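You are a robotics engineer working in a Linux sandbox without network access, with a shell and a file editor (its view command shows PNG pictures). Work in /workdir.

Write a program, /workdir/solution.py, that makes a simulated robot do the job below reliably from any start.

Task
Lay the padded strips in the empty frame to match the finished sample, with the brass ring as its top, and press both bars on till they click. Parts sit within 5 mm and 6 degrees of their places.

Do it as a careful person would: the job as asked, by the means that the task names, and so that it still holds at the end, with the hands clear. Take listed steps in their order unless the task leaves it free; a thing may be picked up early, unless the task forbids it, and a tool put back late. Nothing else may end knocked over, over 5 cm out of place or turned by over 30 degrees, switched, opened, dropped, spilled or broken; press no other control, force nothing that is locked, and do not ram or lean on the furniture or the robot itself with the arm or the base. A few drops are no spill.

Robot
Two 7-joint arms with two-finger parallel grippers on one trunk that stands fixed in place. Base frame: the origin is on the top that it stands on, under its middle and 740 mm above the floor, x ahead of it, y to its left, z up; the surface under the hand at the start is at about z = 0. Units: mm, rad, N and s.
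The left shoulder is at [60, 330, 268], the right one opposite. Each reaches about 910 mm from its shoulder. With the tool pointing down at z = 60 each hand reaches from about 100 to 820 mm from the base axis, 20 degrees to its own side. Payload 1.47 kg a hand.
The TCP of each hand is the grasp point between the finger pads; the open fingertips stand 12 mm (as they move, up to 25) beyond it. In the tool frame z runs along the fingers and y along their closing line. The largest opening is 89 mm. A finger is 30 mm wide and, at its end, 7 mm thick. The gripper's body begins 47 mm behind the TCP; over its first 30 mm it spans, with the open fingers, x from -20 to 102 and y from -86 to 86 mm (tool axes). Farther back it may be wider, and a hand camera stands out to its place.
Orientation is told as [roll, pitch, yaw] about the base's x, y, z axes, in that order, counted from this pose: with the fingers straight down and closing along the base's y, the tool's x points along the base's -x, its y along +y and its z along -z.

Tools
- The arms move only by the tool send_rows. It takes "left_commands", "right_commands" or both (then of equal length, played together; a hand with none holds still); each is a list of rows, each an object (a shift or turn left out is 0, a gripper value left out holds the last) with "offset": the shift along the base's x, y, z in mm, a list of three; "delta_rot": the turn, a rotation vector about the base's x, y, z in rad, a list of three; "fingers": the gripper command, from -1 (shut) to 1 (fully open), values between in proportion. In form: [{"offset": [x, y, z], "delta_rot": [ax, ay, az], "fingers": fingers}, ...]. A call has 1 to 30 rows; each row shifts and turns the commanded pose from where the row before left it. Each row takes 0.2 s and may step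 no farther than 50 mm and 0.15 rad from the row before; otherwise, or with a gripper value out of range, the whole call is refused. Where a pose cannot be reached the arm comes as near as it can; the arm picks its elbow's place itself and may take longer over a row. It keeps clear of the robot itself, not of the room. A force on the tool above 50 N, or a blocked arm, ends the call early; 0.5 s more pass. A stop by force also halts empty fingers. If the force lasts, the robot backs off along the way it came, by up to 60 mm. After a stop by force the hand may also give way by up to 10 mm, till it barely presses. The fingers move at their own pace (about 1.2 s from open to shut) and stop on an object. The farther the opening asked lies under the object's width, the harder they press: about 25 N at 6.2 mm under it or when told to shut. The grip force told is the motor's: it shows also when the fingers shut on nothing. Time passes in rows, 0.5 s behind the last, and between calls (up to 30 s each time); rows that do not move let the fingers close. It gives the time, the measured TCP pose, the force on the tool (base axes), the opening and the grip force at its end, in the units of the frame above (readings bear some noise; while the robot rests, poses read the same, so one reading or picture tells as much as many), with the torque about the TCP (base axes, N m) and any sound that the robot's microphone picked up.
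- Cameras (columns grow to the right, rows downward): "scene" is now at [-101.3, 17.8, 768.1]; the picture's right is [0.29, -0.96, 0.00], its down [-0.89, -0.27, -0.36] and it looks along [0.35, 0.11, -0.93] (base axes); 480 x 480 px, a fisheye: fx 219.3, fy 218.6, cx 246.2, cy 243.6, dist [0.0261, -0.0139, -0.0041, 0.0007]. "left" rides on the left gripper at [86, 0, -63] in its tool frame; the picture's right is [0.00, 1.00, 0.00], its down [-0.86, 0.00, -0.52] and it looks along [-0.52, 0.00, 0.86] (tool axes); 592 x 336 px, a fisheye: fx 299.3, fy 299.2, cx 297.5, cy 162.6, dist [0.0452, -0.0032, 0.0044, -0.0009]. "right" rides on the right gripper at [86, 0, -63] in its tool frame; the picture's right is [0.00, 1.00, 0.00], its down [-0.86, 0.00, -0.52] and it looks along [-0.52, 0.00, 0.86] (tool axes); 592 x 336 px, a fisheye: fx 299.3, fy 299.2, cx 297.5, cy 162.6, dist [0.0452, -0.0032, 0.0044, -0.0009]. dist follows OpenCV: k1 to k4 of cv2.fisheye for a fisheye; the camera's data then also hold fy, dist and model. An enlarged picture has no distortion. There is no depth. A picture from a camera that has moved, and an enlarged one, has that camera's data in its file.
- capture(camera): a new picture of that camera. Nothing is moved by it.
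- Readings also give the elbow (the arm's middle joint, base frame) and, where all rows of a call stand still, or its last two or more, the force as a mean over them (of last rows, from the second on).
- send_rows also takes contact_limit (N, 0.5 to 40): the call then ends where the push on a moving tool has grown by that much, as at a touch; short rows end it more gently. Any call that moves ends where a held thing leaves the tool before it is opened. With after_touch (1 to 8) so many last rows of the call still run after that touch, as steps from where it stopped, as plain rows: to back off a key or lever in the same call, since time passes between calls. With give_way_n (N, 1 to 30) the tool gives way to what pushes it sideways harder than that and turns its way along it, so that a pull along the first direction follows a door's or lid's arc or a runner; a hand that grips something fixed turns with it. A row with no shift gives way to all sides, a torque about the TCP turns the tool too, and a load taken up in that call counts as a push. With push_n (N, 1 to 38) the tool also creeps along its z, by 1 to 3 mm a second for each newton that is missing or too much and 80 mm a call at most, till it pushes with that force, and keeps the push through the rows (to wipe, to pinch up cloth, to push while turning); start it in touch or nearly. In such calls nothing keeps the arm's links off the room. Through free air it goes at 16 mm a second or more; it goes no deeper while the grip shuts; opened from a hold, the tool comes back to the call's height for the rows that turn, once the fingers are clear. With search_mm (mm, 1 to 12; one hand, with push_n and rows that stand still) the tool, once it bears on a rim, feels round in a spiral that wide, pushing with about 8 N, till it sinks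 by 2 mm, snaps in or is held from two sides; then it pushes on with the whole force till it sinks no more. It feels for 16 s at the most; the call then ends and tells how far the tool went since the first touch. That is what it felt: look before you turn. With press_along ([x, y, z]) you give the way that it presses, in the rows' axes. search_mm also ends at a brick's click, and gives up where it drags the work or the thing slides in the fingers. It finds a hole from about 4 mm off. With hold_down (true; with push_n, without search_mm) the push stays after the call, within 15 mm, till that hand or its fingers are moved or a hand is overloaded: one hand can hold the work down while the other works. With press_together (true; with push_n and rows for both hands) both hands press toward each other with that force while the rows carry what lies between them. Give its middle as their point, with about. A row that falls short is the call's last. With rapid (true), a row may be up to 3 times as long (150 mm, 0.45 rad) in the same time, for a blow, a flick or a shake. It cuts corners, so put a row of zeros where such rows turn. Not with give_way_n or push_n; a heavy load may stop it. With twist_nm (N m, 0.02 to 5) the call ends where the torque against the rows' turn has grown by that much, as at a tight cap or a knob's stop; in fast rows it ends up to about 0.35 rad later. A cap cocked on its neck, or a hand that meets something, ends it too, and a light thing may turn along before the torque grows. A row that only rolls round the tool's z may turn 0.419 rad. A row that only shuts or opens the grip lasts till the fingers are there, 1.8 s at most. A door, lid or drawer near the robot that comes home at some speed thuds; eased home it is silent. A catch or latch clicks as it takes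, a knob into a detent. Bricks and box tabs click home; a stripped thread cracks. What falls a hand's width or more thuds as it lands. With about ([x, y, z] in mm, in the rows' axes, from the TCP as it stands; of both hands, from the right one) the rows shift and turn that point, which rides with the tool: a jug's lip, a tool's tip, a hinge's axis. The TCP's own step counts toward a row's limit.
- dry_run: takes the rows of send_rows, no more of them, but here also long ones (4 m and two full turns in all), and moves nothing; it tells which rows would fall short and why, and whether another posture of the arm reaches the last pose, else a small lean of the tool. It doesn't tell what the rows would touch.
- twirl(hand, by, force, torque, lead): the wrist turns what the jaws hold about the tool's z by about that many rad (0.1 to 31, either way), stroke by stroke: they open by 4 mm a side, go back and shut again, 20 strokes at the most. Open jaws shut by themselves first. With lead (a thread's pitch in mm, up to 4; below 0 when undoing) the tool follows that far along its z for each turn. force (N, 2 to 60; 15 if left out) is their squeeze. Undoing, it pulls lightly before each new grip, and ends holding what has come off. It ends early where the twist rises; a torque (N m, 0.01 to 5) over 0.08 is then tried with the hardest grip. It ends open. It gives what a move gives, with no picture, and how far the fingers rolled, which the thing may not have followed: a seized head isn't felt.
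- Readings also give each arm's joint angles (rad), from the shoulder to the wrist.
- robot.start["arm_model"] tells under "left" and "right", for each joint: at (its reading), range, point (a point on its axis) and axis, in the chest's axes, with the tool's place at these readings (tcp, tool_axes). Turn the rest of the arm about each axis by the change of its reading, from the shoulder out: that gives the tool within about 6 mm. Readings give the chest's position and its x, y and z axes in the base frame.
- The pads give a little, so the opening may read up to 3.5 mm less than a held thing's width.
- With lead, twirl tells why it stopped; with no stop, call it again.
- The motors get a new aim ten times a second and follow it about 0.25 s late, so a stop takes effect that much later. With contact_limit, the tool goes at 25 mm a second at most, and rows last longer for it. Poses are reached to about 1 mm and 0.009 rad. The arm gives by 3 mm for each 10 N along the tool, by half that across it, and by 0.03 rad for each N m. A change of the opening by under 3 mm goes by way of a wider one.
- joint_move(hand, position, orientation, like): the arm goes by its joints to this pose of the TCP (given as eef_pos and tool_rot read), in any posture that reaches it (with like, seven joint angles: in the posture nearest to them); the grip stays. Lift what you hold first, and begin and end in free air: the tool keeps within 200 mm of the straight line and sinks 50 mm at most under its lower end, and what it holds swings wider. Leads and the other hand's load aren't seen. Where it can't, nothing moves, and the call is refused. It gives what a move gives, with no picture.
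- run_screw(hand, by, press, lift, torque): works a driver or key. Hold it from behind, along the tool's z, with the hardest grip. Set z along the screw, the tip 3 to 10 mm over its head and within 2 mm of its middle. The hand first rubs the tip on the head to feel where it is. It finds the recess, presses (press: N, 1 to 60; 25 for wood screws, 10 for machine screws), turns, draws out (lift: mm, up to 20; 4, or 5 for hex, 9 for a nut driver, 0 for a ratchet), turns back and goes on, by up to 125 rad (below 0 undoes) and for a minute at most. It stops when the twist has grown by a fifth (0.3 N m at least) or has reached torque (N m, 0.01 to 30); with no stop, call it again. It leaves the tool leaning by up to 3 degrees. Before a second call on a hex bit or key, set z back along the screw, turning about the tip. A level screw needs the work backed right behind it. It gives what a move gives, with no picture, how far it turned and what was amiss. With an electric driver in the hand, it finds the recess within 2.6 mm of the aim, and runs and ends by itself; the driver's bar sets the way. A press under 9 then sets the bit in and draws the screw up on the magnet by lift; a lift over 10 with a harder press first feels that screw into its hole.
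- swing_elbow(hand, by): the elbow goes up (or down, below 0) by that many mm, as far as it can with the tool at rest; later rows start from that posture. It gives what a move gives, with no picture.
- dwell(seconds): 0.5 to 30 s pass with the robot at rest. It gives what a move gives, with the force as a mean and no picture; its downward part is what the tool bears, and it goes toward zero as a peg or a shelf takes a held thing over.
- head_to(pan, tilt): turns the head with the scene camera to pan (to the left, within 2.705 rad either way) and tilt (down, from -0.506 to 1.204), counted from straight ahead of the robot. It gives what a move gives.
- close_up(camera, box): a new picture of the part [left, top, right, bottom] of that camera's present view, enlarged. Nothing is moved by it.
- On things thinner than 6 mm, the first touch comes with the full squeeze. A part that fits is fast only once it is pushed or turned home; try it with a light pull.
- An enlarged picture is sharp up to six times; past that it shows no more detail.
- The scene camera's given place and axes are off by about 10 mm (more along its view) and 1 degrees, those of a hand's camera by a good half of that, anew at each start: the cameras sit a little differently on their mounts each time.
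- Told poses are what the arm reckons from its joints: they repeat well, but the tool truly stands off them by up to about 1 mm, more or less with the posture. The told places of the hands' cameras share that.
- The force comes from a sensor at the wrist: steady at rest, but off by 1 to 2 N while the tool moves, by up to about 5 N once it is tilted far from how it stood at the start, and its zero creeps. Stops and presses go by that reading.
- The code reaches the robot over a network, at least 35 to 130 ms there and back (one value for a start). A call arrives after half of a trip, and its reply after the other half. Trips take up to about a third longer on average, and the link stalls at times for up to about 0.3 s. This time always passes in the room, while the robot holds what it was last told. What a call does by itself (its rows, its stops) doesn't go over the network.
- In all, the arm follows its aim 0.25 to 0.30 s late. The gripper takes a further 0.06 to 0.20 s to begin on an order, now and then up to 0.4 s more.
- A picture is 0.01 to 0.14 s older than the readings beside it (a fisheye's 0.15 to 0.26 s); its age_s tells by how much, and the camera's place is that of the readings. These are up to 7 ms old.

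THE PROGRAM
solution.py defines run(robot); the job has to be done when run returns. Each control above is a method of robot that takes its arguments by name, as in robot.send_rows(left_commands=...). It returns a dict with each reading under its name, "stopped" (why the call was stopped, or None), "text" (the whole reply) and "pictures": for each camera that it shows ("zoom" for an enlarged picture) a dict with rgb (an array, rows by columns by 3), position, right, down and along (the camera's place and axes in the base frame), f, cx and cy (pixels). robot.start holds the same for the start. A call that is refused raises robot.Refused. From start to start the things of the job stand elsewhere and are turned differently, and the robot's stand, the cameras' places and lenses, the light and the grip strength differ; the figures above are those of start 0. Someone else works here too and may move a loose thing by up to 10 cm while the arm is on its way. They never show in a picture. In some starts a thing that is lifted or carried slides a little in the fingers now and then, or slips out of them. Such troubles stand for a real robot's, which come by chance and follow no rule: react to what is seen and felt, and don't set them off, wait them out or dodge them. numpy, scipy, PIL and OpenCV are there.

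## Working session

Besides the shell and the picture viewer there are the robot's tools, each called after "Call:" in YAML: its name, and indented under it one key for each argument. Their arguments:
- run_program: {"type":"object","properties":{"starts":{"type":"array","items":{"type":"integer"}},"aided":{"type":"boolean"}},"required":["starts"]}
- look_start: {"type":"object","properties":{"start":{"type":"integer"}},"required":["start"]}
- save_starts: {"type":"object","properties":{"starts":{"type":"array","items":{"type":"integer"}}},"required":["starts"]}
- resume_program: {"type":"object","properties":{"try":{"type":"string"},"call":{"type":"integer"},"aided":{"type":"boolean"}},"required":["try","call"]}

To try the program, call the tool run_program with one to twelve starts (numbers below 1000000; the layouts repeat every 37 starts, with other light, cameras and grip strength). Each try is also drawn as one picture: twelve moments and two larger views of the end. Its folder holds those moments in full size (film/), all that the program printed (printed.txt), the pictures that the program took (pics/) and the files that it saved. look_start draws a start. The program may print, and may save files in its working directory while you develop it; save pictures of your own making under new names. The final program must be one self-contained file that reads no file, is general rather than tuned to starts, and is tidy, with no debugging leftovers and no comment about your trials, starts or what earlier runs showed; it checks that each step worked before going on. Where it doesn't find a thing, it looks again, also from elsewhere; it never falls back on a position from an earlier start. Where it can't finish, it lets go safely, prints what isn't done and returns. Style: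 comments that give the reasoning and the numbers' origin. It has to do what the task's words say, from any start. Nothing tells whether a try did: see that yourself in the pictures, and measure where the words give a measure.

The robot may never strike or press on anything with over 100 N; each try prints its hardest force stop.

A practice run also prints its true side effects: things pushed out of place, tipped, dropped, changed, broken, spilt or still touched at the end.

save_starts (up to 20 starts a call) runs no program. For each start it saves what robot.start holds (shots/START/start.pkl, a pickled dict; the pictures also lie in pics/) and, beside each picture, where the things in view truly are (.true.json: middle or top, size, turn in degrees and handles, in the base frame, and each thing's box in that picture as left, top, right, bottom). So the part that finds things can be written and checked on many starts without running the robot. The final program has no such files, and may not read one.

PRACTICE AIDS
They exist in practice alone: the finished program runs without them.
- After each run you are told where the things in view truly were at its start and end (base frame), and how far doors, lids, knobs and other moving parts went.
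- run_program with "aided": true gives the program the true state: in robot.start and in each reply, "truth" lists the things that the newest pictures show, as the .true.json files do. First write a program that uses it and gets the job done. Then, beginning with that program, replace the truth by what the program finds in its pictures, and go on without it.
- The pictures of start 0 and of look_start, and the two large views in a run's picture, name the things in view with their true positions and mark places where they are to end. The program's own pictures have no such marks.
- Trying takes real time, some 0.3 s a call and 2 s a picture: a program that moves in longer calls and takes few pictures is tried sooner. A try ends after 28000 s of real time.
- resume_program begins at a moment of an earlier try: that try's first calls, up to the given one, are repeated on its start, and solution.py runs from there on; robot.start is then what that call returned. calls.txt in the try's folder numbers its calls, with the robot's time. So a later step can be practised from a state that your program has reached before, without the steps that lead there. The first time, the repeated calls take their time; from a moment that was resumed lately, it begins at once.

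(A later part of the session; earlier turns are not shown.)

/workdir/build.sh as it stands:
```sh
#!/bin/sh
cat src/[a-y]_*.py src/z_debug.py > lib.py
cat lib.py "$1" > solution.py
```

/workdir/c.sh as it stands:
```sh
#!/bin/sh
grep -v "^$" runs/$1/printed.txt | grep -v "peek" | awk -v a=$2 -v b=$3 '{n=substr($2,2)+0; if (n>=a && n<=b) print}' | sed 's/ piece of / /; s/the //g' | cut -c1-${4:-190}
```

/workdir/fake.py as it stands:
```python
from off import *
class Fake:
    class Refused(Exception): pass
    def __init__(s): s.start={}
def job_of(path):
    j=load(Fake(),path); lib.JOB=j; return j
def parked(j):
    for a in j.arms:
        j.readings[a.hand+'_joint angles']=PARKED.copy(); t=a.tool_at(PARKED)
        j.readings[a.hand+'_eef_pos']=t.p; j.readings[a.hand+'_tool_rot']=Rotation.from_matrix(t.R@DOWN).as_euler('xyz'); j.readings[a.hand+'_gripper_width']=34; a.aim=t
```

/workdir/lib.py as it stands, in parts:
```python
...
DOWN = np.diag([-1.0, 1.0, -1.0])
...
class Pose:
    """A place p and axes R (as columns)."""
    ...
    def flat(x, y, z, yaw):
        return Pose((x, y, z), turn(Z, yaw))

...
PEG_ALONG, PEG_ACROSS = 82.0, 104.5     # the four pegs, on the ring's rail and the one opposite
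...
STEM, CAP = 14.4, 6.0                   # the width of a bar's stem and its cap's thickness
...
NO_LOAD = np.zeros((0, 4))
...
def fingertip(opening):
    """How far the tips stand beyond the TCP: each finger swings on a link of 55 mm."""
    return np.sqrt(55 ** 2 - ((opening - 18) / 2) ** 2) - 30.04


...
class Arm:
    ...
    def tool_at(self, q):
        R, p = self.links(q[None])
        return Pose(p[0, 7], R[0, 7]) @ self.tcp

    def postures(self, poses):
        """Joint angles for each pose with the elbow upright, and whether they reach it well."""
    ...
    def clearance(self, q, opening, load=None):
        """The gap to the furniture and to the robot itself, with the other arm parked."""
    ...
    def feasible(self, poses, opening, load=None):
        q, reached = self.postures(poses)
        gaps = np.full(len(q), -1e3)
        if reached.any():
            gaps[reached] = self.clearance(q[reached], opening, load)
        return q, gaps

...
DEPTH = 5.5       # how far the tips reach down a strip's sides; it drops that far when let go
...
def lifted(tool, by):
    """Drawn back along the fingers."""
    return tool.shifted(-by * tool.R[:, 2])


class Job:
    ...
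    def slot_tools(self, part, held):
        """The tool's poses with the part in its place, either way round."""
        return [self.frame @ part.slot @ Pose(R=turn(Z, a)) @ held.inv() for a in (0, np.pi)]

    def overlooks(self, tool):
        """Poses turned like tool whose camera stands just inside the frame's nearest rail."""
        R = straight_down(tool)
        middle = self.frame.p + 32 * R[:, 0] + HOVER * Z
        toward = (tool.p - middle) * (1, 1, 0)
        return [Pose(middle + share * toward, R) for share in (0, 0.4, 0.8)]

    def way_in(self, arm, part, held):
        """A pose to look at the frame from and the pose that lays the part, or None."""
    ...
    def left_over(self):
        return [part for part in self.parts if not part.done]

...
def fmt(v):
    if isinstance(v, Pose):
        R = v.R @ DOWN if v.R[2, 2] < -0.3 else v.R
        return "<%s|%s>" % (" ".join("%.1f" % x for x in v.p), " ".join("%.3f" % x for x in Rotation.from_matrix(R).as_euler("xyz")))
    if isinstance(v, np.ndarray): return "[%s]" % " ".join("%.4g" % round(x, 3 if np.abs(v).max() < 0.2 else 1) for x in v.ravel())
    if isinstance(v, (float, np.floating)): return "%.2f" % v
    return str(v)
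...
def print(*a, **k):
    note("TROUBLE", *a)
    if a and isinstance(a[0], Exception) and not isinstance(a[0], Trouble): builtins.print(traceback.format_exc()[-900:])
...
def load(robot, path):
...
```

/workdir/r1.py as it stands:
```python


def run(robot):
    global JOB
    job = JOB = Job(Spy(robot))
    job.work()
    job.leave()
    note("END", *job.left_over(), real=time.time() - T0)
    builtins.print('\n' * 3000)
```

```bash
cd /workdir; ./build.sh r1.py; cat > j1.py <<'E'
from fake import *
j=job_of('runs/036_start56/p17.pkl'); parked(j)
print(fmt(j.frame), [ (str(p),p.done) for p in j.parts if p.is_bar])
part=j.left_over()[0]; print(fmt(part.slot), fmt(part.pose))
for off in (0,-44.5,-30,30,44.5,-70,70):
  held=Pose((off,0,fingertip(26)-8+9),DOWN)
  for arm in j.arms:
    for tool in j.slot_tools(part,held):
        presses=[Pose(tool.p+tool.R[:,0]*(held.p[0]+along),tool.R) for along in (0,PEG_ALONG,-PEG_ALONG)]
        poses=j.overlooks(tool)+[tool,lifted(tool,40)]+presses
        q,g=arm.feasible(poses,34,NO_LOAD)
        print(off,arm.hand,fmt(tool),g.round())
E
OMP_NUM_THREADS=1 python3 j1.py
```

```text
<290.6 -200.9 0.0|0.000 0.000 -1.573> [('a bar', np.True_), ('a bar', False)]
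<0.0 -104.5 23.0|0.000 0.000 0.000> <292.5 -71.3 13.0|0.000 0.000 3.130>
0 left <186.1 -200.7 48.8|0.000 0.000 -1.573> [  151.   112. -1000. -1000. -1000. -1000. -1000. -1000.]
0 left <186.1 -200.7 48.8|0.000 0.000 1.569> [115.  86.  52.  35.  35.  35.  -1.  78.]
0 right <186.1 -200.7 48.8|0.000 0.000 -1.573> [   85.    51. -1000. -1000. -1000. -1000.    37. -1000.]
0 right <186.1 -200.7 48.8|0.000 0.000 1.569> [   59. -1000. -1000. -1000. -1000. -1000. -1000.    37.]
-44.5 left <186.2 -156.2 48.8|0.000 0.000 -1.573> [  151.   125.    99. -1000. -1000. -1000. -1000. -1000.]
-44.5 left <186.0 -245.2 48.8|0.000 0.000 1.569> [115.  76.  40.  22.  22.  35.  -1.  78.]
-44.5 right <186.2 -156.2 48.8|0.000 0.000 -1.573> [   85.    61.    40. -1000. -1000. -1000.    37. -1000.]
-44.5 right <186.0 -245.2 48.8|0.000 0.000 1.569> [   59. -1000. -1000. -1000. -1000. -1000. -1000.    37.]
-30 left <186.2 -170.7 48.8|0.000 0.000 -1.573> [  151.   121.    91. -1000. -1000. -1000. -1000. -1000.]
-30 left <186.1 -230.7 48.8|0.000 0.000 1.569> [115.  79.  48.  29.  29.  35.  -1.  78.]
-30 right <186.2 -170.7 48.8|0.000 0.000 -1.573> [   85.    57. -1000. -1000. -1000. -1000.    37. -1000.]
-30 right <186.1 -230.7 48.8|0.000 0.000 1.569> [   59. -1000. -1000. -1000. -1000. -1000. -1000.    37.]
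30 left <186.1 -230.7 48.8|0.000 0.000 -1.573> [  151.   103. -1000. -1000. -1000. -1000. -1000. -1000.]
30 left <186.2 -170.7 48.8|0.000 0.000 1.569> [115.  93.  59.  47.  47.  35.  -1.  78.]
30 right <186.1 -230.7 48.8|0.000 0.000 -1.573> [   85.    45. -1000. -1000. -1000. -1000.    37. -1000.]
30 right <186.2 -170.7 48.8|0.000 0.000 1.569> [   59.    39. -1000. -1000. -1000. -1000. -1000.    37.]
44.5 left <186.0 -245.2 48.8|0.000 0.000 -1.573> [  151.   100. -1000. -1000. -1000. -1000. -1000. -1000.]
44.5 left <186.2 -156.2 48.8|0.000 0.000 1.569> [115.  94.  64.  54.  55.  35.  -1.  78.]
44.5 right <186.0 -245.2 48.8|0.000 0.000 -1.573> [   85.    43. -1000. -1000. -1000. -1000.    37. -1000.]
44.5 right <186.2 -156.2 48.8|0.000 0.000 1.569> [   59.    41. -1000. -1000. -1000. -1000. -1000.    37.]
-70 left <186.3 -130.7 48.8|0.000 0.000 -1.573> [  151.   133.   113. -1000. -1000. -1000. -1000. -1000.]
-70 left <186.0 -270.7 48.8|0.000 0.000 1.569> [115.  71.  28.   5.   5.  35.  -1.  78.]
-70 right <186.3 -130.7 48.8|0.000 0.000 -1.573> [   85.    66.    52. -1000.    38. -1000.    37. -1000.]
-70 right <186.0 -270.7 48.8|0.000 0.000 1.569> [   59. -1000. -1000. -1000. -1000. -1000. -1000.    37.]
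70 left <186.0 -270.7 48.8|0.000 0.000 -1.573> [  151.    93. -1000. -1000. -1000. -1000. -1000. -1000.]
70 left <186.3 -130.7 48.8|0.000 0.000 1.569> [115.  96.  74.  70.  71.  35.  -1.  78.]
70 right <186.0 -270.7 48.8|0.000 0.000 -1.573> [   85.    38. -1000. -1000. -1000. -1000.    37. -1000.]
70 right <186.3 -130.7 48.8|0.000 0.000 1.569> [   59.    46.    44. -1000.    38. -1000. -1000.    37.]
```

```bash
cd /workdir; python3 - <<'E'
import pickle,glob,json
import numpy as np
for s in range(37):
    f=glob.glob(f'shots/{s}/pics/*scene*.true.json')
    if not f: print(s,'none'); continue
    t=json.load(open(f[0]))
    things=t if isinstance(t,list) else t.get('things',t)
    if s==0: print(str(t)[:600])
    for th in things:
        if 'frame' in th.get('name','') and 'sample' not in th.get('name',''): print(s, th.get('name'), th.get('centre'), th.get('yaw'))
E
grep -h " frame <" runs/03[4-6]*/printed.txt | awk '{print $4,$5}' | sed 's/<//' | awk '{printf "%d %d\n",$1/20,$2/20}' | uniq | wc -l
```

```text
{'time_s': 0.0, 'things': [{'name': 'patchwork frame', 'centre': [355.0, 225.0, 11.0], 'size': [225.0, 256.0, 22.0], 'yaw': -91.0, 'tilt': 0, 'foot_top_z': [0.0, 22.0], 'box': [192, 172, 264, 232]}, {'name': 'long padded strip', 'centre': [592.0, 559.0, 9.0], 'size': [192.0, 20.0, 18.0], 'yaw': -131.0, 'tilt': 0, 'foot_top_z': [0.0, 18.0], 'box': [173, 131, 194, 157]}, {'name': 'short padded strip', 'centre': [260.0, 447.0, 17.0], 'size': [32.0, 20.0, 18.0], 'yaw': 169.0, 'tilt': 0, 'foot_top_z': [8.0, 26.0]}, {'name': 'short padded strip', 'centre': [293.0, 633.0, 17.0], 'size': [112.0, 20.0,
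0 patchwork frame [355.0, 225.0, 11.0] -91.0
1 patchwork frame [366.0, 230.0, 11.0] -90.0
2 patchwork frame [367.0, -170.0, 11.0] -90.0
3 patchwork frame [361.0, 259.0, 11.0] -94.0
4 patchwork frame [359.0, 237.0, 11.0] -92.0
5 patchwork frame [372.0, 224.0, 11.0] -89.0
6 patchwork frame [382.0, -170.0, 11.0] -90.0
7 patchwork frame [354.0, -278.0, 11.0] -88.0
8 patchwork frame [367.0, 137.0, 11.0] -89.0
9 patchwork frame [347.0, -171.0, 11.0] -94.0
10 patchwork frame [383.0, -165.0, 11.0] -88.0
11 patchwork frame [366.0, 130.0, 11.0] -90.0
12 patchwork frame [365.0, 228.0, 11.0] -91.0
13 patchwork frame [353.0, -275.0, 11.0] -89.0
14 patchwork frame [367.0, 230.0, 11.0] -90.0
15 patchwork frame [366.0, 180.0, 11.0] -90.0
16 patchwork frame [367.0, 80.0, 11.0] -90.0
17 patchwork frame [367.0, -170.0, 11.0] -90.0
18 patchwork frame [361.0, -265.0, 11.0] -88.0
19 patchwork frame [370.0, -179.0, 11.0] -89.0
20 patchwork frame [395.0, 29.0, 11.0] 2.0
21 patchwork frame [374.0, -265.0, 11.0] -93.0
22 patchwork frame [359.0, -170.0, 11.0] -87.0
23 patchwork frame [369.0, 244.0, 11.0] -94.0
24 patchwork frame [378.0, 124.0, 11.0] -88.0
25 patchwork frame [316.0, 180.0, 11.0] -90.0
26 patchwork frame [367.0, 130.0, 11.0] -90.0
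27 patchwork frame [378.0, -277.0, 11.0] -94.0
28 patchwork frame [366.0, -170.0, 11.0] -90.0
29 patchwork frame [359.0, -155.0, 11.0] -90.0
30 patchwork frame [381.0, -71.0, 11.0] -87.0
31 patchwork frame [367.0, 230.0, 11.0] -90.0
32 patchwork frame [382.0, 234.0, 11.0] -89.0
33 patchwork frame [373.0, -165.0, 11.0] -87.0
34 patchwork frame [367.0, -270.0, 11.0] -90.0
35 patchwork frame [356.0, -166.0, 11.0] -90.0
36 patchwork frame [366.0, 230.0, 11.0] -90.0
10
```

```bash
cd /workdir; for r in runs/0[12][0-9]_* runs/03*; do f=$r/printed.txt; [ -f $f ] || continue; grep " frame <\|calibrated" $f | sed 's/.*[^=]<\([-0-9.]*\) \([-0-9.]*\) [-0-9.]*|[-0-9.]* [-0-9.]* \([-0-9.]*\)>.*/\1 \2 \3/' | awk -v r=$r 'NR==1{x=$1;y=$2;a=$3; printf "%s: (%d,%d,%.2f)",r,x,y,a} {if (($1-x)^2+($2-y)^2>100) printf " -> (%d,%d,%.2f) [%d]",$1,$2,$3,sqrt(($1-x)^2+($2-y)^2); x=$1;y=$2} END{if (NR) print ""}'; done
```

```text
runs/012_start0: (340,225,-1.58)
runs/013_start0: (340,225,-1.58)
runs/013_start4: (344,235,-1.61)
runs/016_start4: (341,235,-1.62)
runs/017_start0: (340,225,-1.59)
runs/017_start1: (351,229,-1.56)
runs/018_start0: (340,225,-1.59)
runs/018_start1: (351,229,-1.56)
runs/019_start1: (351,229,-1.56)
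runs/019_start4: (344,235,-1.60)
runs/021_start1: (350,228,-1.56)
runs/022_start1: (349,229,-1.55)
runs/023_start0: (340,225,-1.58)
runs/023_start2: (352,-168,-1.56)
runs/023_start29: (344,-155,-1.57)
runs/023_start4: (344,235,-1.60)
runs/024_start0: (340,225,-1.59)
runs/024_start18: (344,-265,-1.53)
runs/024_start2: (351,-168,-1.56)
runs/024_start26: (351,130,-1.57)
runs/024_start27: (362,-276,-1.64)
runs/024_start29: (344,-155,-1.57)
runs/025_start26: (351,129,-1.56)
runs/026_start18: (344,-266,-1.53)
runs/027_start27: (362,-276,-1.63)
runs/028_start38: (351,228,-1.57)
runs/028_start40: (345,260,-1.63)
runs/028_start41: (342,238,-1.59)
runs/028_start45: (352,136,-1.56)
runs/028_start47: (367,-164,-1.53)
runs/028_start48: (350,131,-1.56) -> (361,102,-1.56) [31]
runs/028_start50: (337,-276,-1.56)
runs/028_start51: (351,229,-1.58)
runs/028_start53: (350,81,-1.57) -> (393,114,-1.57) [54]
runs/028_start54: (351,-169,-1.58)
runs/028_start57: (396,14,0.04)
runs/028_start60: (354,245,-1.62)
runs/030_start45: (352,136,-1.56)
runs/030_start48: (350,131,-1.56) -> (342,101,-1.53) [30]
runs/030_start53: (350,81,-1.58)
runs/030_start60: (354,245,-1.62)
runs/031_start53: (350,81,-1.57) -> (370,57,-1.56) [31]
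runs/031_start60: (354,245,-1.62)
runs/032_start53: (350,81,-1.57)
runs/032_start60: (354,245,-1.62)
runs/033_start53: (350,81,-1.57)
runs/033_start60: (354,245,-1.62)
runs/034_start53: (350,81,-1.58)
runs/034_start60: (354,245,-1.63)
runs/035_start61: (362,122,-1.54)
runs/035_start68: (350,230,-1.57)
runs/035_start73: (351,230,-1.56) -> (369,255,-1.56) [30]
runs/035_start82: (352,136,-1.55)
runs/036_start56: (354,-179,-1.55) -> (290,-200,-1.58) [66]
runs/036_start58: (359,-264,-1.63)
runs/036_start73: (351,230,-1.58)
runs/036_start82: (352,136,-1.55)
```

```bash
cd /workdir; cat > j2.py <<'E'
from fake import *
j=job_of('runs/036_start56/p17.pkl'); parked(j); print([ (fmt(p)) for p,_,_ in j.furniture]); j.furniture[:]=[]
yaw=float(sys.argv[1]) if sys.argv[1:] else -1.57
for x in range(220,500,20):
    row=[]
    for y in range(-380,390,40):
        j.frame=Pose.flat(x,y,0,yaw); bad=[]
        for k,part in enumerate(j.parts):
            if k not in (0,1,2,3,4,5,13,14,15,16,17,18): continue
            best=min(0,68-part.half[0]); depth=CAP+2 if part.is_bar else DEPTH
            held=Pose((best,0,fingertip(part.size[1])-depth+9),DOWN)
            if not any(j.way_in(a,part,held) for a in j.arms): bad.append(k)
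        row.append(','.join(map(str,bad))[:7] or '.')
    print(x,' '.join('%-7s'%r for r in row),flush=True)
E
time OMP_NUM_THREADS=1 python3 j2.py
```

```text
['<0.0 0.0 0.0|0.000 0.000 -0.007>', '<0.0 0.0 0.0|0.000 0.000 -0.007>', '<0.0 0.0 0.0|0.000 0.000 -0.007>', '<616.9 -132.2 127.1|1.108 0.020 -1.471>', '<616.9 -132.2 0.0|0.000 0.000 -1.471>']Traceback (most recent call last):
  File "/workdir/j2.py", line 3, in <module>
    yaw=float(sys.argv[1]) if sys.argv[1:] else -1.57
                              ^^^
NameError: name 'sys' is not defined. Did you forget to import 'sys'?

real	0m0.591s
user	0m0.554s
sys	0m0.028s
```

```bash
cd /workdir; sed -i '1a import sys' j2.py; time OMP_NUM_THREADS=1 python3 j2.py
```

```text
['<0.0 0.0 0.0|0.000 0.000 -0.007>', '<0.0 0.0 0.0|0.000 0.000 -0.007>', '<0.0 0.0 0.0|0.000 0.000 -0.007>', '<616.9 -132.2 127.1|1.108 0.020 -1.471>', '<616.9 -132.2 0.0|0.000 0.000 -1.471>']
220 0,1,2,3 0,1,2,3 0,1,2,4 0,2,4,1 0,2,18  0,18    18      18      18      18      18      18      18      18      0,18    0,18    0,2,18  0,2,4,1 0,2,4,1 0,2,4,1
240 0,1,2,3 0,1,2,3 0,1,2,3 0,2,18  0,18    18      18      18      .       .       .       .       18      18      18      0,18    0,18    0,2,15, 0,2,4,1 0,2,4,1
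260 0,1,2,3 0,1,2,3 0,1,2,3 0,18    18      18      .       .       .       .       .       .       .       .       18      18      0,18    0,13,15 0,2,13, 0,2,4,1
280 0,2,4,5 0,1,3,5 0,1,3,1 18      18      .       .       .       .       .       .       .       .       .       .       18      18      0,13,15 0,13,15 0,2,4,1
300 0,2,4,1 0,18    3,18    18      .       .       .       .       .       .       .       .       .       .       .       .       18      13,15,1 13,18   0,2,4,1
320 0,2,4,1 0,2,18  18      .       .       .       .       .       .       .       .       .       .       .       .       .       .       18      18      0,2,4,1
340 0,2,4,1 0,4,18  18      .       .       .       .       .       .       .       .       .       .       .       .       .       .       18      0,18    0,2,4,1
360 0,2,18  2,18    18      .       .       .       .       .       .       .       .       .       .       .       .       .       .       18      18      0,2,18 
380 0,18    18      18      .       .       .       .       .       .       .       .       .       .       .       .       .       .       18      18      0,18   
400 18      18      18      .       .       .       .       .       .       .       .       .       .       .       .       .       .       18      18      18     
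420 .       .       .       .       .       .       .       .       .       .       .       .       .       .       .       .       .       .       .       .      
440 .       .       .       .       .       .       .       .       .       .       .       .       .       .       .       .       .       .       .       .      
460 .       .       .       .       .       .       .       .       .       .       .       .       .       .       .       .       .       .       .       .      
480 .       .       .       .       .       .       .       .       .       .       .       .       .       .       .       .       .       .       .       .      
real	1m10.246s
user	1m9.729s
sys	0m0.061s
```

```bash
cd /workdir; cat > j3.py <<'E'
from fake import *
import sys
j=job_of('runs/036_start56/p17.pkl'); parked(j); j.furniture[:]=[]
def ok(arm,part,held,PA,show=False):
    for tool in j.slot_tools(part, held):
        presses = [Pose(tool.p + tool.R[:, 0] * (held.p[0] + along), tool.R) for along in (0, PA, -PA)[:3 if part.is_bar else 1]]
        poses = j.overlooks(tool) + [tool, lifted(tool, 40)] + presses
        q, gaps = arm.feasible(poses, part.size[1] + 8, NO_LOAD)
        if show: print(arm.hand, fmt(tool), gaps.round())
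        if gaps[3:].min()>0 and gaps[:3].max()>5: return True
for x in range(260,420,20):
    row=[]
    for y in list(range(-340,-190,20))+list(range(200,350,20)):
        j.frame=Pose.flat(x,y,0,-1.57); bad=[]
        for k,part in enumerate(j.parts):
            if k not in (0,1,2,3,13,15,16,18): continue
            best=min(0,68-part.half[0]); depth=CAP+2 if part.is_bar else DEPTH
            held=Pose((best,0,fingertip(part.size[1])-depth+9),DOWN)
            if not any(ok(a,part,held,30) for a in j.arms): bad.append(k)
        row.append(','.join(map(str,bad))[:7] or '.')
    print(x,' '.join('%-7s'%r for r in row),flush=True)
part=j.parts[18]; held=Pose((-44.5,0,fingertip(26)-8+9),DOWN)
for xy in ((340,-300),(300,-300),(380,-340)):
    j.frame=Pose.flat(*xy,0,-1.57)
    for a in j.arms: ok(a,part,held,30,True)
print(j.arms[0].limits)
E
time OMP_NUM_THREADS=1 python3 j3.py
```

```text
260 0,1,2,3 0,1,2,3 0,1,2,3 0,1,18  0,18    0,18    18      18      18      18      18      0,18    0,15,18 0,13,15 0,2,13, 0,2,13,
280 0,1,3,1 0,1,3,1 0,1,3,1 0,1,18  18      18      .       .       .       .       18      18      15,18   0,13,15 0,13,15 0,13,15
300 0,18    18      3,18    1,18    18      .       .       .       .       .       .       18      15,18   13,15,1 13,15,1 13,18  
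320 0,2,18  .       .       .       .       .       .       .       .       .       .       .       .       .       .       18     
340 0,18    18      .       .       .       .       .       .       .       .       .       .       .       .       18      0,18   
360 2,18    18      .       .       .       .       .       .       .       .       .       .       .       .       18      18     
380 18      .       .       .       .       .       .       .       .       .       .       .       .       .       .       18     
400 18      .       .       .       .       .       .       .       .       .       .       .       .       .       .       18     
left <235.5 -255.6 48.8|0.000 0.000 -1.570> [  149.   110.    73.    55.    55. -1000. -1000. -1000.]
left <235.5 -344.6 48.8|0.000 0.000 1.572> [-1000.    99.    58.    37.    36.    39.    36.    49.]
right <235.5 -255.6 48.8|0.000 0.000 -1.570> [   90.    57. -1000. -1000. -1000. -1000. -1000. -1000.]
right <235.5 -344.6 48.8|0.000 0.000 1.572> [   84.    50. -1000. -1000. -1000. -1000. -1000. -1000.]
left <195.5 -255.6 48.8|0.000 0.000 -1.570> [  110.    73. -1000. -1000. -1000. -1000. -1000. -1000.]
left <195.5 -344.6 48.8|0.000 0.000 1.572> [101.  59.  18.  -3.  -3.   1.  -4.  14.]
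right <195.5 -255.6 48.8|0.000 0.000 -1.570> [   57. -1000. -1000. -1000. -1000. -1000. -1000. -1000.]
right <195.5 -344.6 48.8|0.000 0.000 1.572> [   51. -1000. -1000. -1000. -1000. -1000. -1000. -1000.]
left <275.5 -295.6 48.8|0.000 0.000 -1.570> [  156.   140.   100.    79.    79.    76.    77. -1000.]
left <275.5 -384.6 48.8|0.000 0.000 1.572> [-1000. -1000. -1000. -1000. -1000.    76. -1000.    77.]
right <275.5 -295.6 48.8|0.000 0.000 -1.570> [  117.    84.    50. -1000. -1000. -1000. -1000. -1000.]
right <275.5 -384.6 48.8|0.000 0.000 1.572> [  119.    86.    53. -1000. -1000. -1000. -1000. -1000.]
[[-3.05433 -2.02458 -3.05433 -0.05236 -3.05433 -1.65806 -3.05433]
 [ 3.05433  2.05949  3.05433  3.15905  3.05433  3.10669  3.05433]]
real	0m17.771s
user	0m17.544s
sys	0m0.075s
```

```bash
cd /workdir; cat > j4.py <<'E'
from fake import *
j=job_of('runs/036_start56/p17.pkl'); parked(j); j.furniture[:]=[]
a=j.arms[1]
for z in (48.8,112):
 for d in (120,140,160,180,200,220,240):
  for yaw in (-1.57,1.57):
    t=Pose.flat(60+d,-330,z,yaw)@Pose(R=DOWN); q,r=a.postures([t]); print(z,d,yaw,q.round(2),r,np.linalg.norm(a.tool_at(q[0]).p-t.p).round(1),a.clearance(q,34).round())
E
OMP_NUM_THREADS=1 python3 j4.py; grep -rh "dry_run" *.py | head -5
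```

```text
48.8 120 -1.57 [[ 0.   -2.3   0.    3.54 -0.    1.9  -1.57]] [False] 1.0 [-106.]
48.8 120 1.57 [[-0.   -2.3   0.    3.54 -0.    1.9   1.57]] [False] 1.0 [-106.]
48.8 140 -1.57 [[ 0.   -1.39  0.    3.4  -0.    1.12 -1.57]] [False] 0.0 [-72.]
48.8 140 1.57 [[-0.   -1.39  0.    3.4  -0.    1.13  1.57]] [False] 0.0 [-72.]
48.8 160 -1.57 [[ 0.   -1.03  0.    3.32  0.    0.85 -1.57]] [False] 0.0 [-49.]
48.8 160 1.57 [[-0.   -1.03  0.    3.32  0.    0.85  1.57]] [False] 0.0 [-49.]
48.8 180 -1.57 [[ 0.   -0.81  0.    3.25  0.    0.69 -1.57]] [False] 0.0 [-28.]
48.8 180 1.57 [[-0.   -0.81  0.    3.25  0.    0.7   1.57]] [False] 0.0 [-28.]
48.8 200 -1.57 [[ 0.   -0.64  0.    3.18  0.    0.6  -1.57]] [False] 0.0 [-7.]
48.8 200 1.57 [[-0.   -0.64  0.    3.18  0.    0.6   1.57]] [False] 0.0 [-7.]
48.8 220 -1.57 [[ 0.   -0.52  0.    3.12  0.    0.54 -1.57]] [False] 0.0 [13.]
48.8 220 1.57 [[-0.   -0.52  0.    3.12  0.    0.54  1.57]] [False] 0.0 [13.]
48.8 240 -1.57 [[ 0.   -0.41  0.    3.05  0.    0.51 -1.57]] [False] 0.0 [31.]
48.8 240 1.57 [[-0.   -0.41  0.    3.05  0.    0.51  1.57]] [False] 0.0 [31.]
112 120 -1.57 [[ 0.   -1.72  0.    3.28 -0.    1.58 -1.57]] [False] 0.0 [-35.]
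112 120 1.57 [[-0.   -1.72  0.    3.28 -0.    1.58  1.57]] [False] 0.0 [-35.]
112 140 -1.57 [[ 0.   -1.48  0.    3.24 -0.    1.38 -1.57]] [False] 0.0 [-24.]
112 140 1.57 [[-0.   -1.48  0.    3.24 -0.    1.38  1.57]] [False] 0.0 [-24.]
112 160 -1.57 [[ 0.   -1.27  0.    3.2  -0.    1.21 -1.57]] [False] 0.0 [-11.]
112 160 1.57 [[-0.   -1.27  0.    3.2  -0.    1.21  1.57]] [False] 0.0 [-11.]
112 180 -1.57 [[ 0.   -1.09  0.    3.15  0.    1.08 -1.57]] [False] 0.0 [4.]
112 180 1.57 [[-0.   -1.09  0.    3.15  0.    1.08  1.57]] [False] 0.0 [4.]
112 200 -1.57 [[ 0.   -0.93  0.    3.09  0.    0.98 -1.57]] [False] 0.0 [19.]
112 200 1.57 [[-0.   -0.93  0.    3.09  0.    0.98  1.57]] [False] 0.0 [19.]
112 220 -1.57 [[ 0.   -0.8   0.    3.04  0.    0.9  -1.57]] [ True] 0.0 [35.]
112 220 1.57 [[-0.   -0.8   0.    3.04  0.    0.9   1.57]] [ True] 0.0 [35.]
112 240 -1.57 [[ 0.   -0.68  0.    2.98  0.    0.84 -1.57]] [ True] 0.0 [51.]
112 240 1.57 [[-0.   -0.68  0.    2.98  0.    0.84  1.57]] [ True] 0.0 [51.]
```

```bash
cd /workdir; ./c.sh 036_start73 75 215 210 | grep -v "    way \| look "
```

```text
 114 #77 down <373.5 -46.3 44.8|0.000 -0.002 1.180> want=[373.3 -46.2 37.4] force=[0.4 -0.1 1.1]
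 128 #85 locate white 172 mm ('<383.3 -32.3 9.0|0.000 0.000 1.173>', '183.18', '0.93', np.int64(1)) ('<381.6 -31.4 13.0|0.000 0.000 1.173>', '178.26', '0.92', np.int64(1))
 134 #89 fit white 172 mm <379.2 -30.6 17.0|-0.000 0.001 1.173> q=0.89 L=172.94 o=0.93 e=[1 1] truth=None
 141 #93 grip right <386.2 -13.8 45.1|0.000 -0.002 -1.967> want=[386.2 -13.9 45.6] width=19.60 direct=True skew=False
 146 #98     send_rows ['stopped in row 6 (right hand): held thing left tool; commanded pose is now measured one']
 148 #98 TROUBLE right arm fell short: stopped in row 6 (right hand): held thing left tool; commanded pose is now measured one
 153 #102 locate white 172 mm ('<211.8 285.8 13.0|0.000 0.000 1.454>', '155.42', '0.26', np.int64(1)) ('<70.2 6.1 13.0|0.000 0.000 1.061>', '172.00', '0.85', np.int64(-1)) ('<232.7 477.9 13.0|0.000 0.000 2.978>
 158 #106 fit white 172 mm <65.5 16.0 35.7|-1.631 -0.316 0.915> q=0.52 L=172.00 o=0.53 e=[1 -1] truth=None
 158 #106 TROUBLE views of white 172 mm don't agree
 164 #110 locate white 172 mm ('<65.0 13.2 13.0|0.000 0.000 0.943>', '172.00', '0.19', np.int64(-1)) ('<275.6 219.7 13.0|0.000 0.000 1.609>', '172.00', '0.54', np.int64(-1)) ('<246.7 194.4 33.0|0.000 0.000 1.66
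 168 #114 fit white 172 mm <275.4 223.2 14.5|-0.133 0.057 -1.500> q=0.44 L=178.76 o=0.42 e=[-1 1] truth=None
 168 #114 TROUBLE views of white 172 mm don't agree
 174 #118 locate white 172 mm ('<273.1 230.3 13.0|0.000 0.000 1.557>', '173.20', '0.63', np.int64(1)) ('<273.7 230.6 13.0|0.000 0.000 1.570>', '173.63', '0.52', np.int64(1)) ('<265.9 228.4 33.0|0.000 0.000 1.56
 180 #121 fit white 172 mm <273.5 234.9 9.0|0.000 -0.001 -1.569> q=0.63 L=175.81 o=0.33 e=[1 1] truth=None
 183 #124 fit white 172 mm <273.6 230.2 12.7|0.089 0.038 -1.590> q=0.61 L=175.82 o=0.33 e=[1 1] truth=None
 191 #127 TROUBLE fingers didn't get down beside white 172 mm
 198 #131 locate white 172 mm ('<279.6 224.0 12.7|0.000 0.000 1.567>', '176.58', '0.60', np.int64(1)) ('<302.9 241.7 13.0|0.000 0.000 1.469>', '200.99', '0.32', np.int64(1)) ('<307.5 231.2 33.0|0.000 0.000 1.44
 204 #134 fit white 172 mm <273.0 230.6 9.0|-0.000 0.002 -1.579> q=0.58 L=176.99 o=0.31 e=[1 1] truth=None
 209 #138 fit white 172 mm <273.0 233.5 13.7|-0.108 -0.049 -1.547> q=0.59 L=182.67 o=0.30 e=[1 1] truth=None
 218 #142 grip right <275.7 252.6 37.1|-0.110 -0.050 -1.548> want=[275.2 252.7 36.8] width=0.00 direct=False skew=False
 220 #143 TROUBLE fingers shut to 0.0 mm on white 172 mm
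 226 #147 locate white 172 mm ('<279.5 232.5 13.7|0.000 0.000 1.594>', '182.82', '0.63', np.int64(1)) ('<304.8 239.1 13.0|0.000 0.000 1.521>', '186.48', '0.35', np.int64(1)) ('<310.9 242.3 33.0|0.000 0.000 1.51
 232 #150 fit white 172 mm <276.9 236.1 18.0|-0.041 -0.106 -1.517> q=0.64 L=179.96 o=0.38 e=[1 1] truth=None
 235 #153 fit white 172 mm <277.0 234.3 17.4|-0.006 -0.102 -1.512> q=0.62 L=179.68 o=0.29 e=[1 1] truth=None
 235 #153 TROUBLE views of white 172 mm don't agree
 241 #156 locate white 172 mm ('<284.2 227.4 18.0|0.000 0.000 1.590>', '181.33', '0.68', np.int64(1)) ('<305.0 245.8 13.0|0.000 0.000 1.540>', '182.14', '0.64', np.int64(1)) ('<315.3 241.4 33.0|0.000 0.000 1.53
 246 #160 fit white 172 mm <281.6 229.1 15.3|0.114 0.067 -1.603> q=0.49 L=181.58 o=0.38 e=[1 1] truth=None
 250 #163 fit white 172 mm <278.4 235.2 12.4|0.134 -0.030 -1.546> q=0.46 L=176.40 o=0.26 e=[1 1] truth=None
 259 #167 grip right <274.3 279.1 35.3|0.134 -0.030 -1.543> want=[274.1 279 35] width=0.00 direct=False skew=False
 260 #168 TROUBLE fingers shut to 0.0 mm on white 172 mm
 267 #172 locate white 172 mm ('<280.2 224.7 12.4|0.000 0.000 1.563>', '180.14', '0.66', np.int64(1)) ('<309.2 239.2 13.0|0.000 0.000 1.541>', '202.02', '0.60', np.int64(1)) ('<314.9 229.3 33.0|0.000 0.000 1.51
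 273 #176 fit white 172 mm <278.2 234.1 21.5|0.063 -0.147 -1.491> q=0.58 L=175.83 o=0.25 e=[1 1] truth=None
 281 #179 fit white 172 mm <276.6 230.2 13.6|0.133 -0.046 -1.549> q=0.58 L=179.93 o=0.34 e=[1 1] truth=None
 289 #182 TROUBLE fingers didn't get down beside white 172 mm
 295 #186 locate white 172 mm ('<277.9 236.1 13.6|0.000 0.000 1.621>', '179.01', '0.61', np.int64(1)) ('<230.6 353.1 13.0|0.000 0.000 -3.036>', '133.76', '0.50', np.int64(1)) ('<308.9 242.9 13.0|0.000 0.000 1.5
 301 #190 fit white 172 mm <274.7 237.8 20.2|0.108 -0.128 -1.497> q=0.57 L=171.34 o=0.34 e=[1 1] truth=None
 310 #194 fit white 172 mm <274.6 237.4 17.0|0.101 -0.089 -1.507> q=0.57 L=175.76 o=0.25 e=[1 1] truth=None
 320 #199 grip right <273.2 218.3 43.2|0.098 -0.085 -1.504> want=[273.4 217.9 42.8] width=0.00 direct=False skew=False
 321 #200 TROUBLE fingers shut to 0.0 mm on white 172 mm
 328 #204 locate white 172 mm ('<283.1 225.2 17.0|0.000 0.000 1.566>', '179.50', '0.59', np.int64(1)) ('<243.8 344.9 13.0|0.000 0.000 0.027>', '155.32', '0.37', np.int64(1)) ('<224.7 331.3 33.0|0.000 0.000 0.00
 333 #208 fit white 172 mm <292.1 220.5 28.0|0.123 0.088 -1.594> q=0.44 L=168.80 o=0.41 e=[1 1] truth=None
 333 #208 TROUBLE views of white 172 mm don't agree
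 337 #211 locate white 172 mm ('<307.0 240.1 33.0|0.000 0.000 1.527>', '176.41', '0.45', np.int64(1)) ('<278.4 233.1 13.0|0.000 0.000 1.603>', '179.63', '0.58', np.int64(1)) ('<270.1 234.9 33.0|0.000 0.000 1.59
 341 #215 fit white 172 mm <313.7 245.5 20.1|-0.034 -0.038 1.548> q=0.74 L=171.12 o=0.94 e=[1 1] truth=None
```

```bash
cd /workdir; ./c.sh 036_start56 125 230 210 | grep -v "    way \| look "; sed -n 290,518p src/c_see.py
```

```text
 172 #127 locate white 152 mm ('<605.5 162.3 13.0|0.000 0.000 2.293>', '148.71', '0.70', np.int64(1)) ('<354.5 54.9 13.0|0.000 0.000 2.866>', '152.00', '0.65', np.int64(-1)) ('<605.2 162.0 13.0|0.000 0.000 2.29
 180 #132 fit white 152 mm <604.5 160.8 9.0|0.000 -0.000 2.292> q=0.86 L=151.54 o=0.89 e=[1 1] truth=None
 189 #138 grip left <610.2 154.2 37.4|0.002 -0.002 2.292> want=[609.8 154.7 36.9] width=19.50 direct=True skew=False
 193 #141     joint_move ['heard: thud', 'stopped (left hand): held thing left tool; commanded pose is now measured one']
 195 #141 TROUBLE left arm was stopped: stopped (left hand): held thing left tool; commanded pose is now measured one
 201 #145 locate white 152 mm ('<298.6 -188.0 13.0|0.000 0.000 0.269>', '163.51', '0.25', np.int64(-1)) ('<269.2 -132.9 13.0|0.000 0.000 -0.091>', '152.00', '0.47', np.int64(-1)) ('<268.7 -150.2 33.0|0.000 0.00
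 206 #149 fit white 152 mm <415.8 35.9 20.4|-0.086 0.147 1.198> q=0.72 L=134.52 o=0.59 e=[1 1] truth=None
 211 #152 fit white 152 mm <419.2 46.1 17.0|0.000 0.003 1.197> q=0.52 L=137.90 o=0.59 e=[1 1] truth=None
 211 #152 TROUBLE views of white 152 mm don't agree
 218 #155 locate white 152 mm ('<407.3 18.9 20.4|0.000 0.000 1.190>', '90.51', '0.92', np.int64(1)) ('<295.4 -116.9 13.0|0.000 0.000 0.115>', '152.00', '0.53', np.int64(-1)) ('<299.6 -99.9 33.0|0.000 0.000 -0.0
 223 #159 fit white 152 mm <295.3 -154.1 15.0|0.000 -0.003 0.259> q=0.59 L=152.00 o=0.72 e=[1 -1] truth=None
 227 #162 fit white 152 mm <297.2 -153.3 15.0|0.000 -0.002 0.261> q=0.53 L=152.00 o=0.76 e=[1 -1] truth=None
 227 #162 TROUBLE views of white 152 mm don't agree
 231 #165 locate white 152 mm ('<297.5 -151.4 15.0|0.000 0.000 0.266>', '152.57', '0.79', np.int64(-1)) ('<297.9 -149.3 13.0|0.000 0.000 0.270>', '154.69', '0.78', np.int64(-1)) ('<292.2 -158.9 33.0|0.000 0.000
 238 #168 fit white 152 mm <296.9 -152.0 19.6|-1.168 0.003 0.261> q=0.81 L=152.00 o=0.87 e=[1 -1] truth=None
 241 #171 fit white 152 mm <296.7 -152.3 19.9|-1.155 0.002 0.261> q=0.81 L=152.00 o=0.84 e=[1 -1] truth=None
 251 #176 grip left <307.0 -159.7 44.3|-0.418 -0.002 -2.880> want=[307.1 -159.7 42.3] width=10.20 direct=False skew=False
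 253 #177 TROUBLE fingers shut to 10.2 mm on white 152 mm
 260 #181 locate white 152 mm ('<296.6 -150.8 19.9|0.000 0.000 0.259>', '152.00', '0.77', np.int64(-1)) ('<270.1 -124.3 13.0|0.000 0.000 0.040>', '152.00', '0.53', np.int64(-1)) ('<267.3 -134.9 33.0|0.000 0.000
 266 #184 fit white 152 mm <296.3 -151.1 15.0|-0.000 -0.001 0.256> q=0.79 L=152.00 o=0.62 e=[1 -1] truth=None
 269 #187 fit white 152 mm <295.5 -149.7 20.1|-1.250 0.006 0.254> q=0.80 L=152.00 o=0.84 e=[1 -1] truth=None
 279 #192 grip left <305.2 -155.6 43.1|-0.325 -0.002 -2.889> want=[305.3 -155.1 43.2] width=18.20 direct=False skew=False
 280 #193 set down [620 150 2.4] <615.1 134.0 31.3|-0.650 0.000 2.356> way=-1.00
 291 #197 down <615.2 134.0 35.2|-0.647 -0.003 2.356> want=[615.1 134 31.3] force=[0.2 -0.2 0.1]
 301 #203 locate white 152 mm ('<624.6 154.0 9.0|0.000 0.000 -0.792>', '153.20', '0.89', np.int64(1)) ('<622.9 152.6 13.0|0.000 0.000 2.349>', '149.57', '0.89', np.int64(1))
 307 #206 fit white 152 mm <624.1 153.4 9.0|0.000 0.000 -0.789> q=0.85 L=152.28 o=0.88 e=[1 1] truth=None
 316 #210 grip left <618.0 158.7 37.5|-0.002 -0.003 -0.787> want=[618.5 159.1 36.9] width=19.50 direct=True skew=False
 327 #218 in hand <-8.0 0.0 28.5|0.000 0.000 0.000> <-8.7 -0.0 28.8|-0.000 -0.002 0.007> sure=0.91
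 327 #218 frame <290.5 -200.5 0.0|0.000 0.000 -1.578>
 327 #218 lay <298.6 -286.5 43.8|-0.000 0.002 -3.141> rise=1.20 tight=False aside=3.50
 336 #224 end <298.7 -286.9 44.6|-0.003 -0.000 -3.140> want=[298.2 -286.9 45] force=[0 0 -0.2] turn=[-0.003 -0.002 -0.001]
 342 #228 press 3.00 high=-0.10 force=[0 0.2 0.5]
 344 #229 saved 1 real=492.38

class Patch:
    """What some views show of a part's colour near a level guess, taken as an area.

    Edges are exact, but a shadow or a tray's rim passes for one. An area is not so easily
    mistaken, so it finds the part and its length, and the edges only finish the fit.
    """

    def __init__(self, views, part, guess):
        self.views, self.part, self.guess = views, part, guess
        self.maps = [np.dstack([self.likeness(view), view.clear]) for view in views]
        self.random = np.random.default_rng(0)

    def likeness(self, view):
        """From 1 to -1, how much each pixel looks like what has the part's colour near the guess."""
        part, guess = self.part, self.guess
        inner, outer, near = (view.covered(guess(box_points(-part.half - by, part.half + by, 5)))
                              for by in ((4, 4, 0), (25, 20, 0), (45, 30, 0)))
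        named = classify(view.colour[near])
        # A strip that fell may show its grey backing.
        pale = kind(part) == "white" or (part.fell and not part.is_bar)
        own = sum(named[name] for name in {part.colour, *CHECKS} if pale or name == part.colour)
        own, clear = own * inner[near], view.clear[near]
        like = np.full(near.shape, -1, np.float32)
        like[near] = 2 * own_share(view.colour[near], own * clear, (outer[near] - own) * clear) - 1
        # What is hidden speaks against it a little, so that a fit ends where the view does.
        like[view.clear == 0] = -0.1
        return cv2.GaussianBlur(like, (0, 0), 0.5 * view.pixels_per_mm(guess.p))

    def weigh(self, p, R, length):
        """For many poses and lengths: the area that agrees, that in view, and the agreement in that."""
        p, R, stretch = (a.astype(np.float32) for a in (p, R, length[:, None] / self.part.size[0]))
        sums = 0
        for view, image in zip(self.views, self.maps):
            points, normals, _ = self.part.skin
            facing = (unit((view.pose.p - p[0]) @ R[0] - points) * normals).sum(1) > -0.25
            points, normals, areas = (a[facing] for a in self.part.skin)
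            areas = areas * np.where(np.abs(normals[:, 0]) > 0.7, 1, stretch)
            points = points * np.where(X > 0, stretch, 1)[:, None] @ R.transpose(0, 2, 1) + p[:, None]
            normals, rays = normals @ R.transpose(0, 2, 1), view.pose.p.astype(np.float32) - points
            # Areas count as they show in the picture, or coming nearer would cost nothing.
            areas = (areas * np.maximum((unit(rays) * normals).sum(-1), 0)
                     * ((view.pose.p[2] - self.guess.p[2]) / rays[..., 2]) ** 2)
            like, clear = np.moveaxis(sample(image, view.project(points)), -1, 0)
            # The top must have the colour; a side may lie in deep shade or be the backing.
            must = np.clip((normals[..., 2] - 0.3) / 0.55, 0.1, 1)
            terms = [np.maximum(like, like * must), clear * must, clear * must * like]
            sums = sums + (areas * terms).sum(-1)
        return sums

    def climb(self, fit, spread, rounds):
        """Improves a fit by drawing ever closer round the best quarter of 48 random changes.

        spread is that of the shifts and turns in level axes, and of the length.
        """
        level, mean, scatter = fit.pose.level().R, np.zeros(7), 0.5 * np.eye(7)

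        def changed(x):
            x = x * spread
            return (fit.pose.p + x[:, :3] @ level.T,
                    Rotation.from_rotvec(x[:, 3:6] @ level.T).as_matrix() @ fit.pose.R,
                    np.maximum(fit.length + x[:, 6], 10))

        weights = np.log(12.5 / np.arange(1, 13))
        weights /= weights.sum()
        area = self.weigh(*changed(mean[None]))[1, 0] + 1
        for _ in range(rounds):
            z = self.random.standard_normal((24, 7))
            x = mean + np.vstack([0 * z[:1], z, -z]) @ np.linalg.cholesky(scatter).T
            value = self.weigh(*changed(x))[0] / area - 0.003 * (x ** 2).sum(1)
            steps = x[np.argsort(-value)[:12]] - mean
            mean = mean + weights @ steps
            scatter = 0.25 * scatter + 0.75 * (steps.T * weights) @ steps + 1e-9 * np.eye(7)
        p, R, length = changed(mean[None])
        agreeing, in_view, agreement = self.weigh(p, R, length)[:, 0]
        return agreeing, Fit(Pose(p[0], R[0]), length[0], agreement / (in_view + 1))

    def fit(self, length):
        """The part's best pose and length; its height and slope too, given two views."""
        part, lever = self.part, max(self.part.half[0], 25)
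        shapes = [np.eye(3)]
        if part.size[0] < 40:
            # So short a piece shows its direction poorly, and may as well stand on an edge.
            shapes += [turn(Y, np.pi / 2)] * (part.fell or part.is_square)
            shapes = [turn(Z, k * np.pi / 4) @ R for R in shapes for k in range(4)]
        starts = [Fit(self.guess @ Pose(R=R), length) for R in shapes]

        def slack(fit):
            """The next strip is 20 mm longer; a length that stands upright can't be told."""
            return not part.is_square and abs(fit.pose.R[2, 0]) < 0.7

        fit = max((self.climb(start, (8, 5, 0, 0, 0, 6 / lever, 12 * slack(start)), 6)
                   for start in starts), key=lambda found: found[0])[1]
        depth, stretch = len(self.views) > 1, 8 * slack(fit)
        if part.is_bar:
            # Bars are all of one length, but the rails have their colour and would add to it.
            fit.length, stretch = part.size[0], 0
        fit = self.climb(fit, (5, 4, 7 * depth, 0, 6 / lever * depth, 3 / lever, stretch), 12)[1]
        # An end counts as seen where a view shows what lies just beyond it.
        beyond = box_points((fit.length / 2 + 2, -4, 4), (fit.length / 2 + 8, 4, 4))
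        seen = [any(view.shows(view.project(fit.pose(beyond * (side, 1, 1)))).all()
                    for view in self.views) for side in (1, -1)]
        fit.ends, hidden = np.where(seen, 1, -1), max(0, part.size[0] - fit.length) * (not all(seen))
        fit.pose = fit.pose @ Pose(X * hidden * (fit.ends[1] - fit.ends[0]) / 4)
        fit.length += hidden
        return fit


def face(view, part, pose, side):
    """The colours along the middle of the padded face (side 1) or of the backing (-1), in steps
    of a millimetre, and which of them the view shows."""
    along = np.arange(4 - part.half[0], part.half[0] - 4)
    grid = np.stack(np.broadcast_arrays(along[:, None], np.arange(-3, 4), side * part.half[2]), -1)
    uv = view.project(pose(grid))
    return sample(view.colour, uv).mean(1), view.shows(uv).all(1)


def checks(part, colours, shown):
    """How far the brightness along a face swings at the pale cloth's period, and at others."""
    light = (colours[:, 2] - gaussian_filter(colours[:, 2], 3)) * shown
    periods = np.arange(3, 12, 0.04)
    waves = np.abs(np.exp(2j * np.pi * np.arange(len(light)) / periods[:, None]) @ light)
    waves *= 2 / max(shown.sum(), 1)
    return waves[np.abs(periods / CHECKS[part.colour] - 1) < 0.04].max(), np.median(waves)


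def top_agrees(view, part, pose):
    """The share of an upright part's top that looks as it should."""
    colours, shown = face(view, part, pose, 1)
    # Brightness says little here, as the hand casts its shadow.
    own, backing, wood = (colour_cost(colours, known, shade=3.0)
                          for known in (PALETTE[part.colour], BACKING, PALETTE["wood"]))
    if part.colour not in CHECKS:
        return shown @ (1.0 * (own < np.minimum(backing, wood) + 1)) / max(shown.sum(), 1)
    # Checks stand 4 to 10 times over the other periods; mere grain stays under 3.
    peak, others = checks(part, colours, shown)
    return (shown @ (1.0 * (np.minimum(own, backing) < wood + 1)) / max(shown.sum(), 1)
            * np.interp(peak / (others + 1e-9), (2.5, 4), (0.5, 1)))


def backing_odds(view, part, pose):
    """How much likelier it is that the face where this pose has the backing is that than cloth."""
    eye = pose.inv()(view.pose.p)
    colours, shown = face(view, part, pose, -1)
    if part.is_bar or -eye[2] - part.half[2] < 0.2 * np.hypot(*eye[1:]) or shown.mean() < 0.4:
        return 1.0
    on_top = pose.R[2, 2] < -0.75
    if part.colour in CHECKS:
        # The backing swings by under 0.6 %, cloth by 1 to 2 %; on a shaded side often by less.
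        return (3.0 if on_top else 1.2) / (1 + (checks(part, colours, shown)[0] / 0.006) ** 2)
    # The share of the way from the backing's colour to the cloth's.
    plain = BACKING[:2] if on_top else SHADED_BACKING
    way = np.subtract(PALETTE[part.colour][:2], plain)
    tint = (np.median(colours[shown, :2], 0) - plain) @ way / (way @ way)
    return 10 ** np.interp(tint, (0.05, 0.35), (1, -1))


def belief_in(part, R):
    """How likely the part is to lie with the axes R, from what has happened to it."""
    # Most parts lie upright, and only one that fell can lie upside down.
    belief = 1.0 if R[2, 2] > 0.75 else 0.75 if part.fell else 0.5 * (R[2, 2] > -0.75)
    return belief * (3 ** (R[:2, 2] @ part.facing) if part.felt in (None, part.width(R)) else 0.03)


def bar_section(views, part, patch):
    """A bar's pose from the lines that the corners of its T-shaped section draw along it.

    Its outline alone looks much the same whichever way it is rolled.
    """
    y, z = part.half[1:]
    corners = np.array([(0, s * a, b) for s in (1, -1) for a, b in (
        (y - 0.4, z - 0.4), (y - 0.4, part.waist + 0.4), (STEM / 2, part.waist), (STEM / 2, -z))])
    rolls = np.array([turn(X, angle) for angle in np.arange(0, 2 * np.pi, np.pi / 30)])
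    shifts = np.array(list(itertools.product([0], np.arange(-7, 7.1, 0.5), np.arange(-9, 9.1, 0.75))))
    # Unless it leans on something it rests in one of four ways; that counts like one more line.
    nearness = rolls[:, 2] @ np.array(part.rolls)[:, 2].T
    score = (np.log([belief_in(part, patch.R @ roll) for roll in rolls])
             + 0.8 * (nearness.max(1) > np.cos(0.13)))[:, None]
    sunk = np.array([part.below(patch.R @ roll) for roll in rolls])[:, None] - patch(shifts)[:, 2]
    score = score - ((shifts / (1, 5, 7)) ** 2).sum(1) / 2 - (sunk.clip(0) / 2) ** 2 / 2
    places = (corners @ rolls.transpose(0, 2, 1))[:, None] + shifts[:, None]
    t, along = np.arange(-32, 32, 0.25), np.arange(-60, 61, 3)[:, None, None] * X
    for view in views:
        eye = patch.inv()(view.pose.p) * (0, 1, 1)
        across = unit(np.cross(X, eye))
        uv = view.project(patch(along + t[:, None] * across))
        shown = cv2.erode(np.uint8(view.shows(uv)), np.ones((1, 9)))
        change = np.gradient(np.log(sample(view.rgb, uv) + 6), 0.25, axis=1)
        slope = np.linalg.norm((change * shown[..., None]).sum(0), axis=-1) / (shown.sum(0) + 3)
        # A peak of the slope is a line; a corner in view that draws none speaks against the pose.
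        lines = np.tanh((slope - gaussian_filter(slope, 6)).clip(0) / 0.03) - 0.35
        rays = corners[:, None] + np.arange(1, 25)[:, None] * (unit(eye) @ rolls)[:, None, None]
        seen = np.minimum(box_distance(rays, (-1, 0.5 - y, part.waist + 0.5), (1, y - 0.5, z - 0.5)),
                          box_distance(rays, (-1, -STEM / 2, -z), (1, STEM / 2, z - 1))).min(-1) > 0
        at = places @ across / (1 - places @ eye / (eye @ eye))
        # Corners that fall on the same line share it.
        middle = at[:, len(shifts) // 2]
        crowd = (np.exp(-((middle[:, None] - middle[..., None]) / 1.5) ** 2) * seen[:, None]).sum(-1)
        score = score + (np.interp(at, t, lines) * (seen / np.maximum(crowd, 1))[:, None]).sum(-1)
    i, j = np.unravel_index(score.argmax(), score.shape)
    note("   section", patch @ Pose(shifts[j], rolls[i]), roll=wrap(i * np.pi / 30), ways=score.max(1)[[0, 11, 49, 30]], best=score.max())
    # The lines tell the roll to about a quarter of a radian.
    rests = nearness[i].max() > np.cos(0.25)
    return patch @ Pose(shifts[j], part.rolls[nearness[i].argmax()] if rests else rolls[i])


def fit_lying(views, part, patch, grounds):
    """From a patch's pose, the best fit of the edges among the ways that it can be rolled."""
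    spread, found = np.array((3, 2, 2.5, 0.15, 2.5 / max(part.half[0], 25), 0.04)), []
    if part.is_bar and part.fell:
        along = fit_part(views, part, patch, spread, (3, 2, 1.5), 0.03).pose.R[:, 0]
        across = unit(np.cross(Z, along))
        guess = bar_section(views, part, Pose(patch.p, np.array([along, across, np.cross(along, across)]).T))
        fit = fit_part(views, part, guess, spread * (1, 0.1, 0.1, 0.02, 0.1, 0.1), (3, 2, 1.5), 0.03)
        return levelled(views, part, fit, grounds)
    # A patch is put about a millimetre too high, as the shaded foot of a side hardly counts.
    top = patch.p[2] - 1.2 + part.half @ np.abs(patch.R[2])
    for R in (patch.R @ roll for roll in part.rolls):
        belief = belief_in(part, R)
        if belief:
            guess = Pose((*patch.p[:2], top - part.below(-R)), R)
            fit = fit_part(views, part, guess, spread, (3, 2, 1.5), 0.03)
            # Nothing lies under the table.
            fit.pose.p[2] = max(fit.pose.p[2], part.below(fit.pose.R))
            fit = levelled(views, part, fit, grounds)
            odds = np.prod([backing_odds(view, part, fit.pose) for view in views])
            found.append((belief * odds * fit.score ** 2, fit))
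            note("   way", fit.pose, belief=belief, odds=odds, o=fit.score)
    return max(found, key=lambda f: f[0])[1]
```

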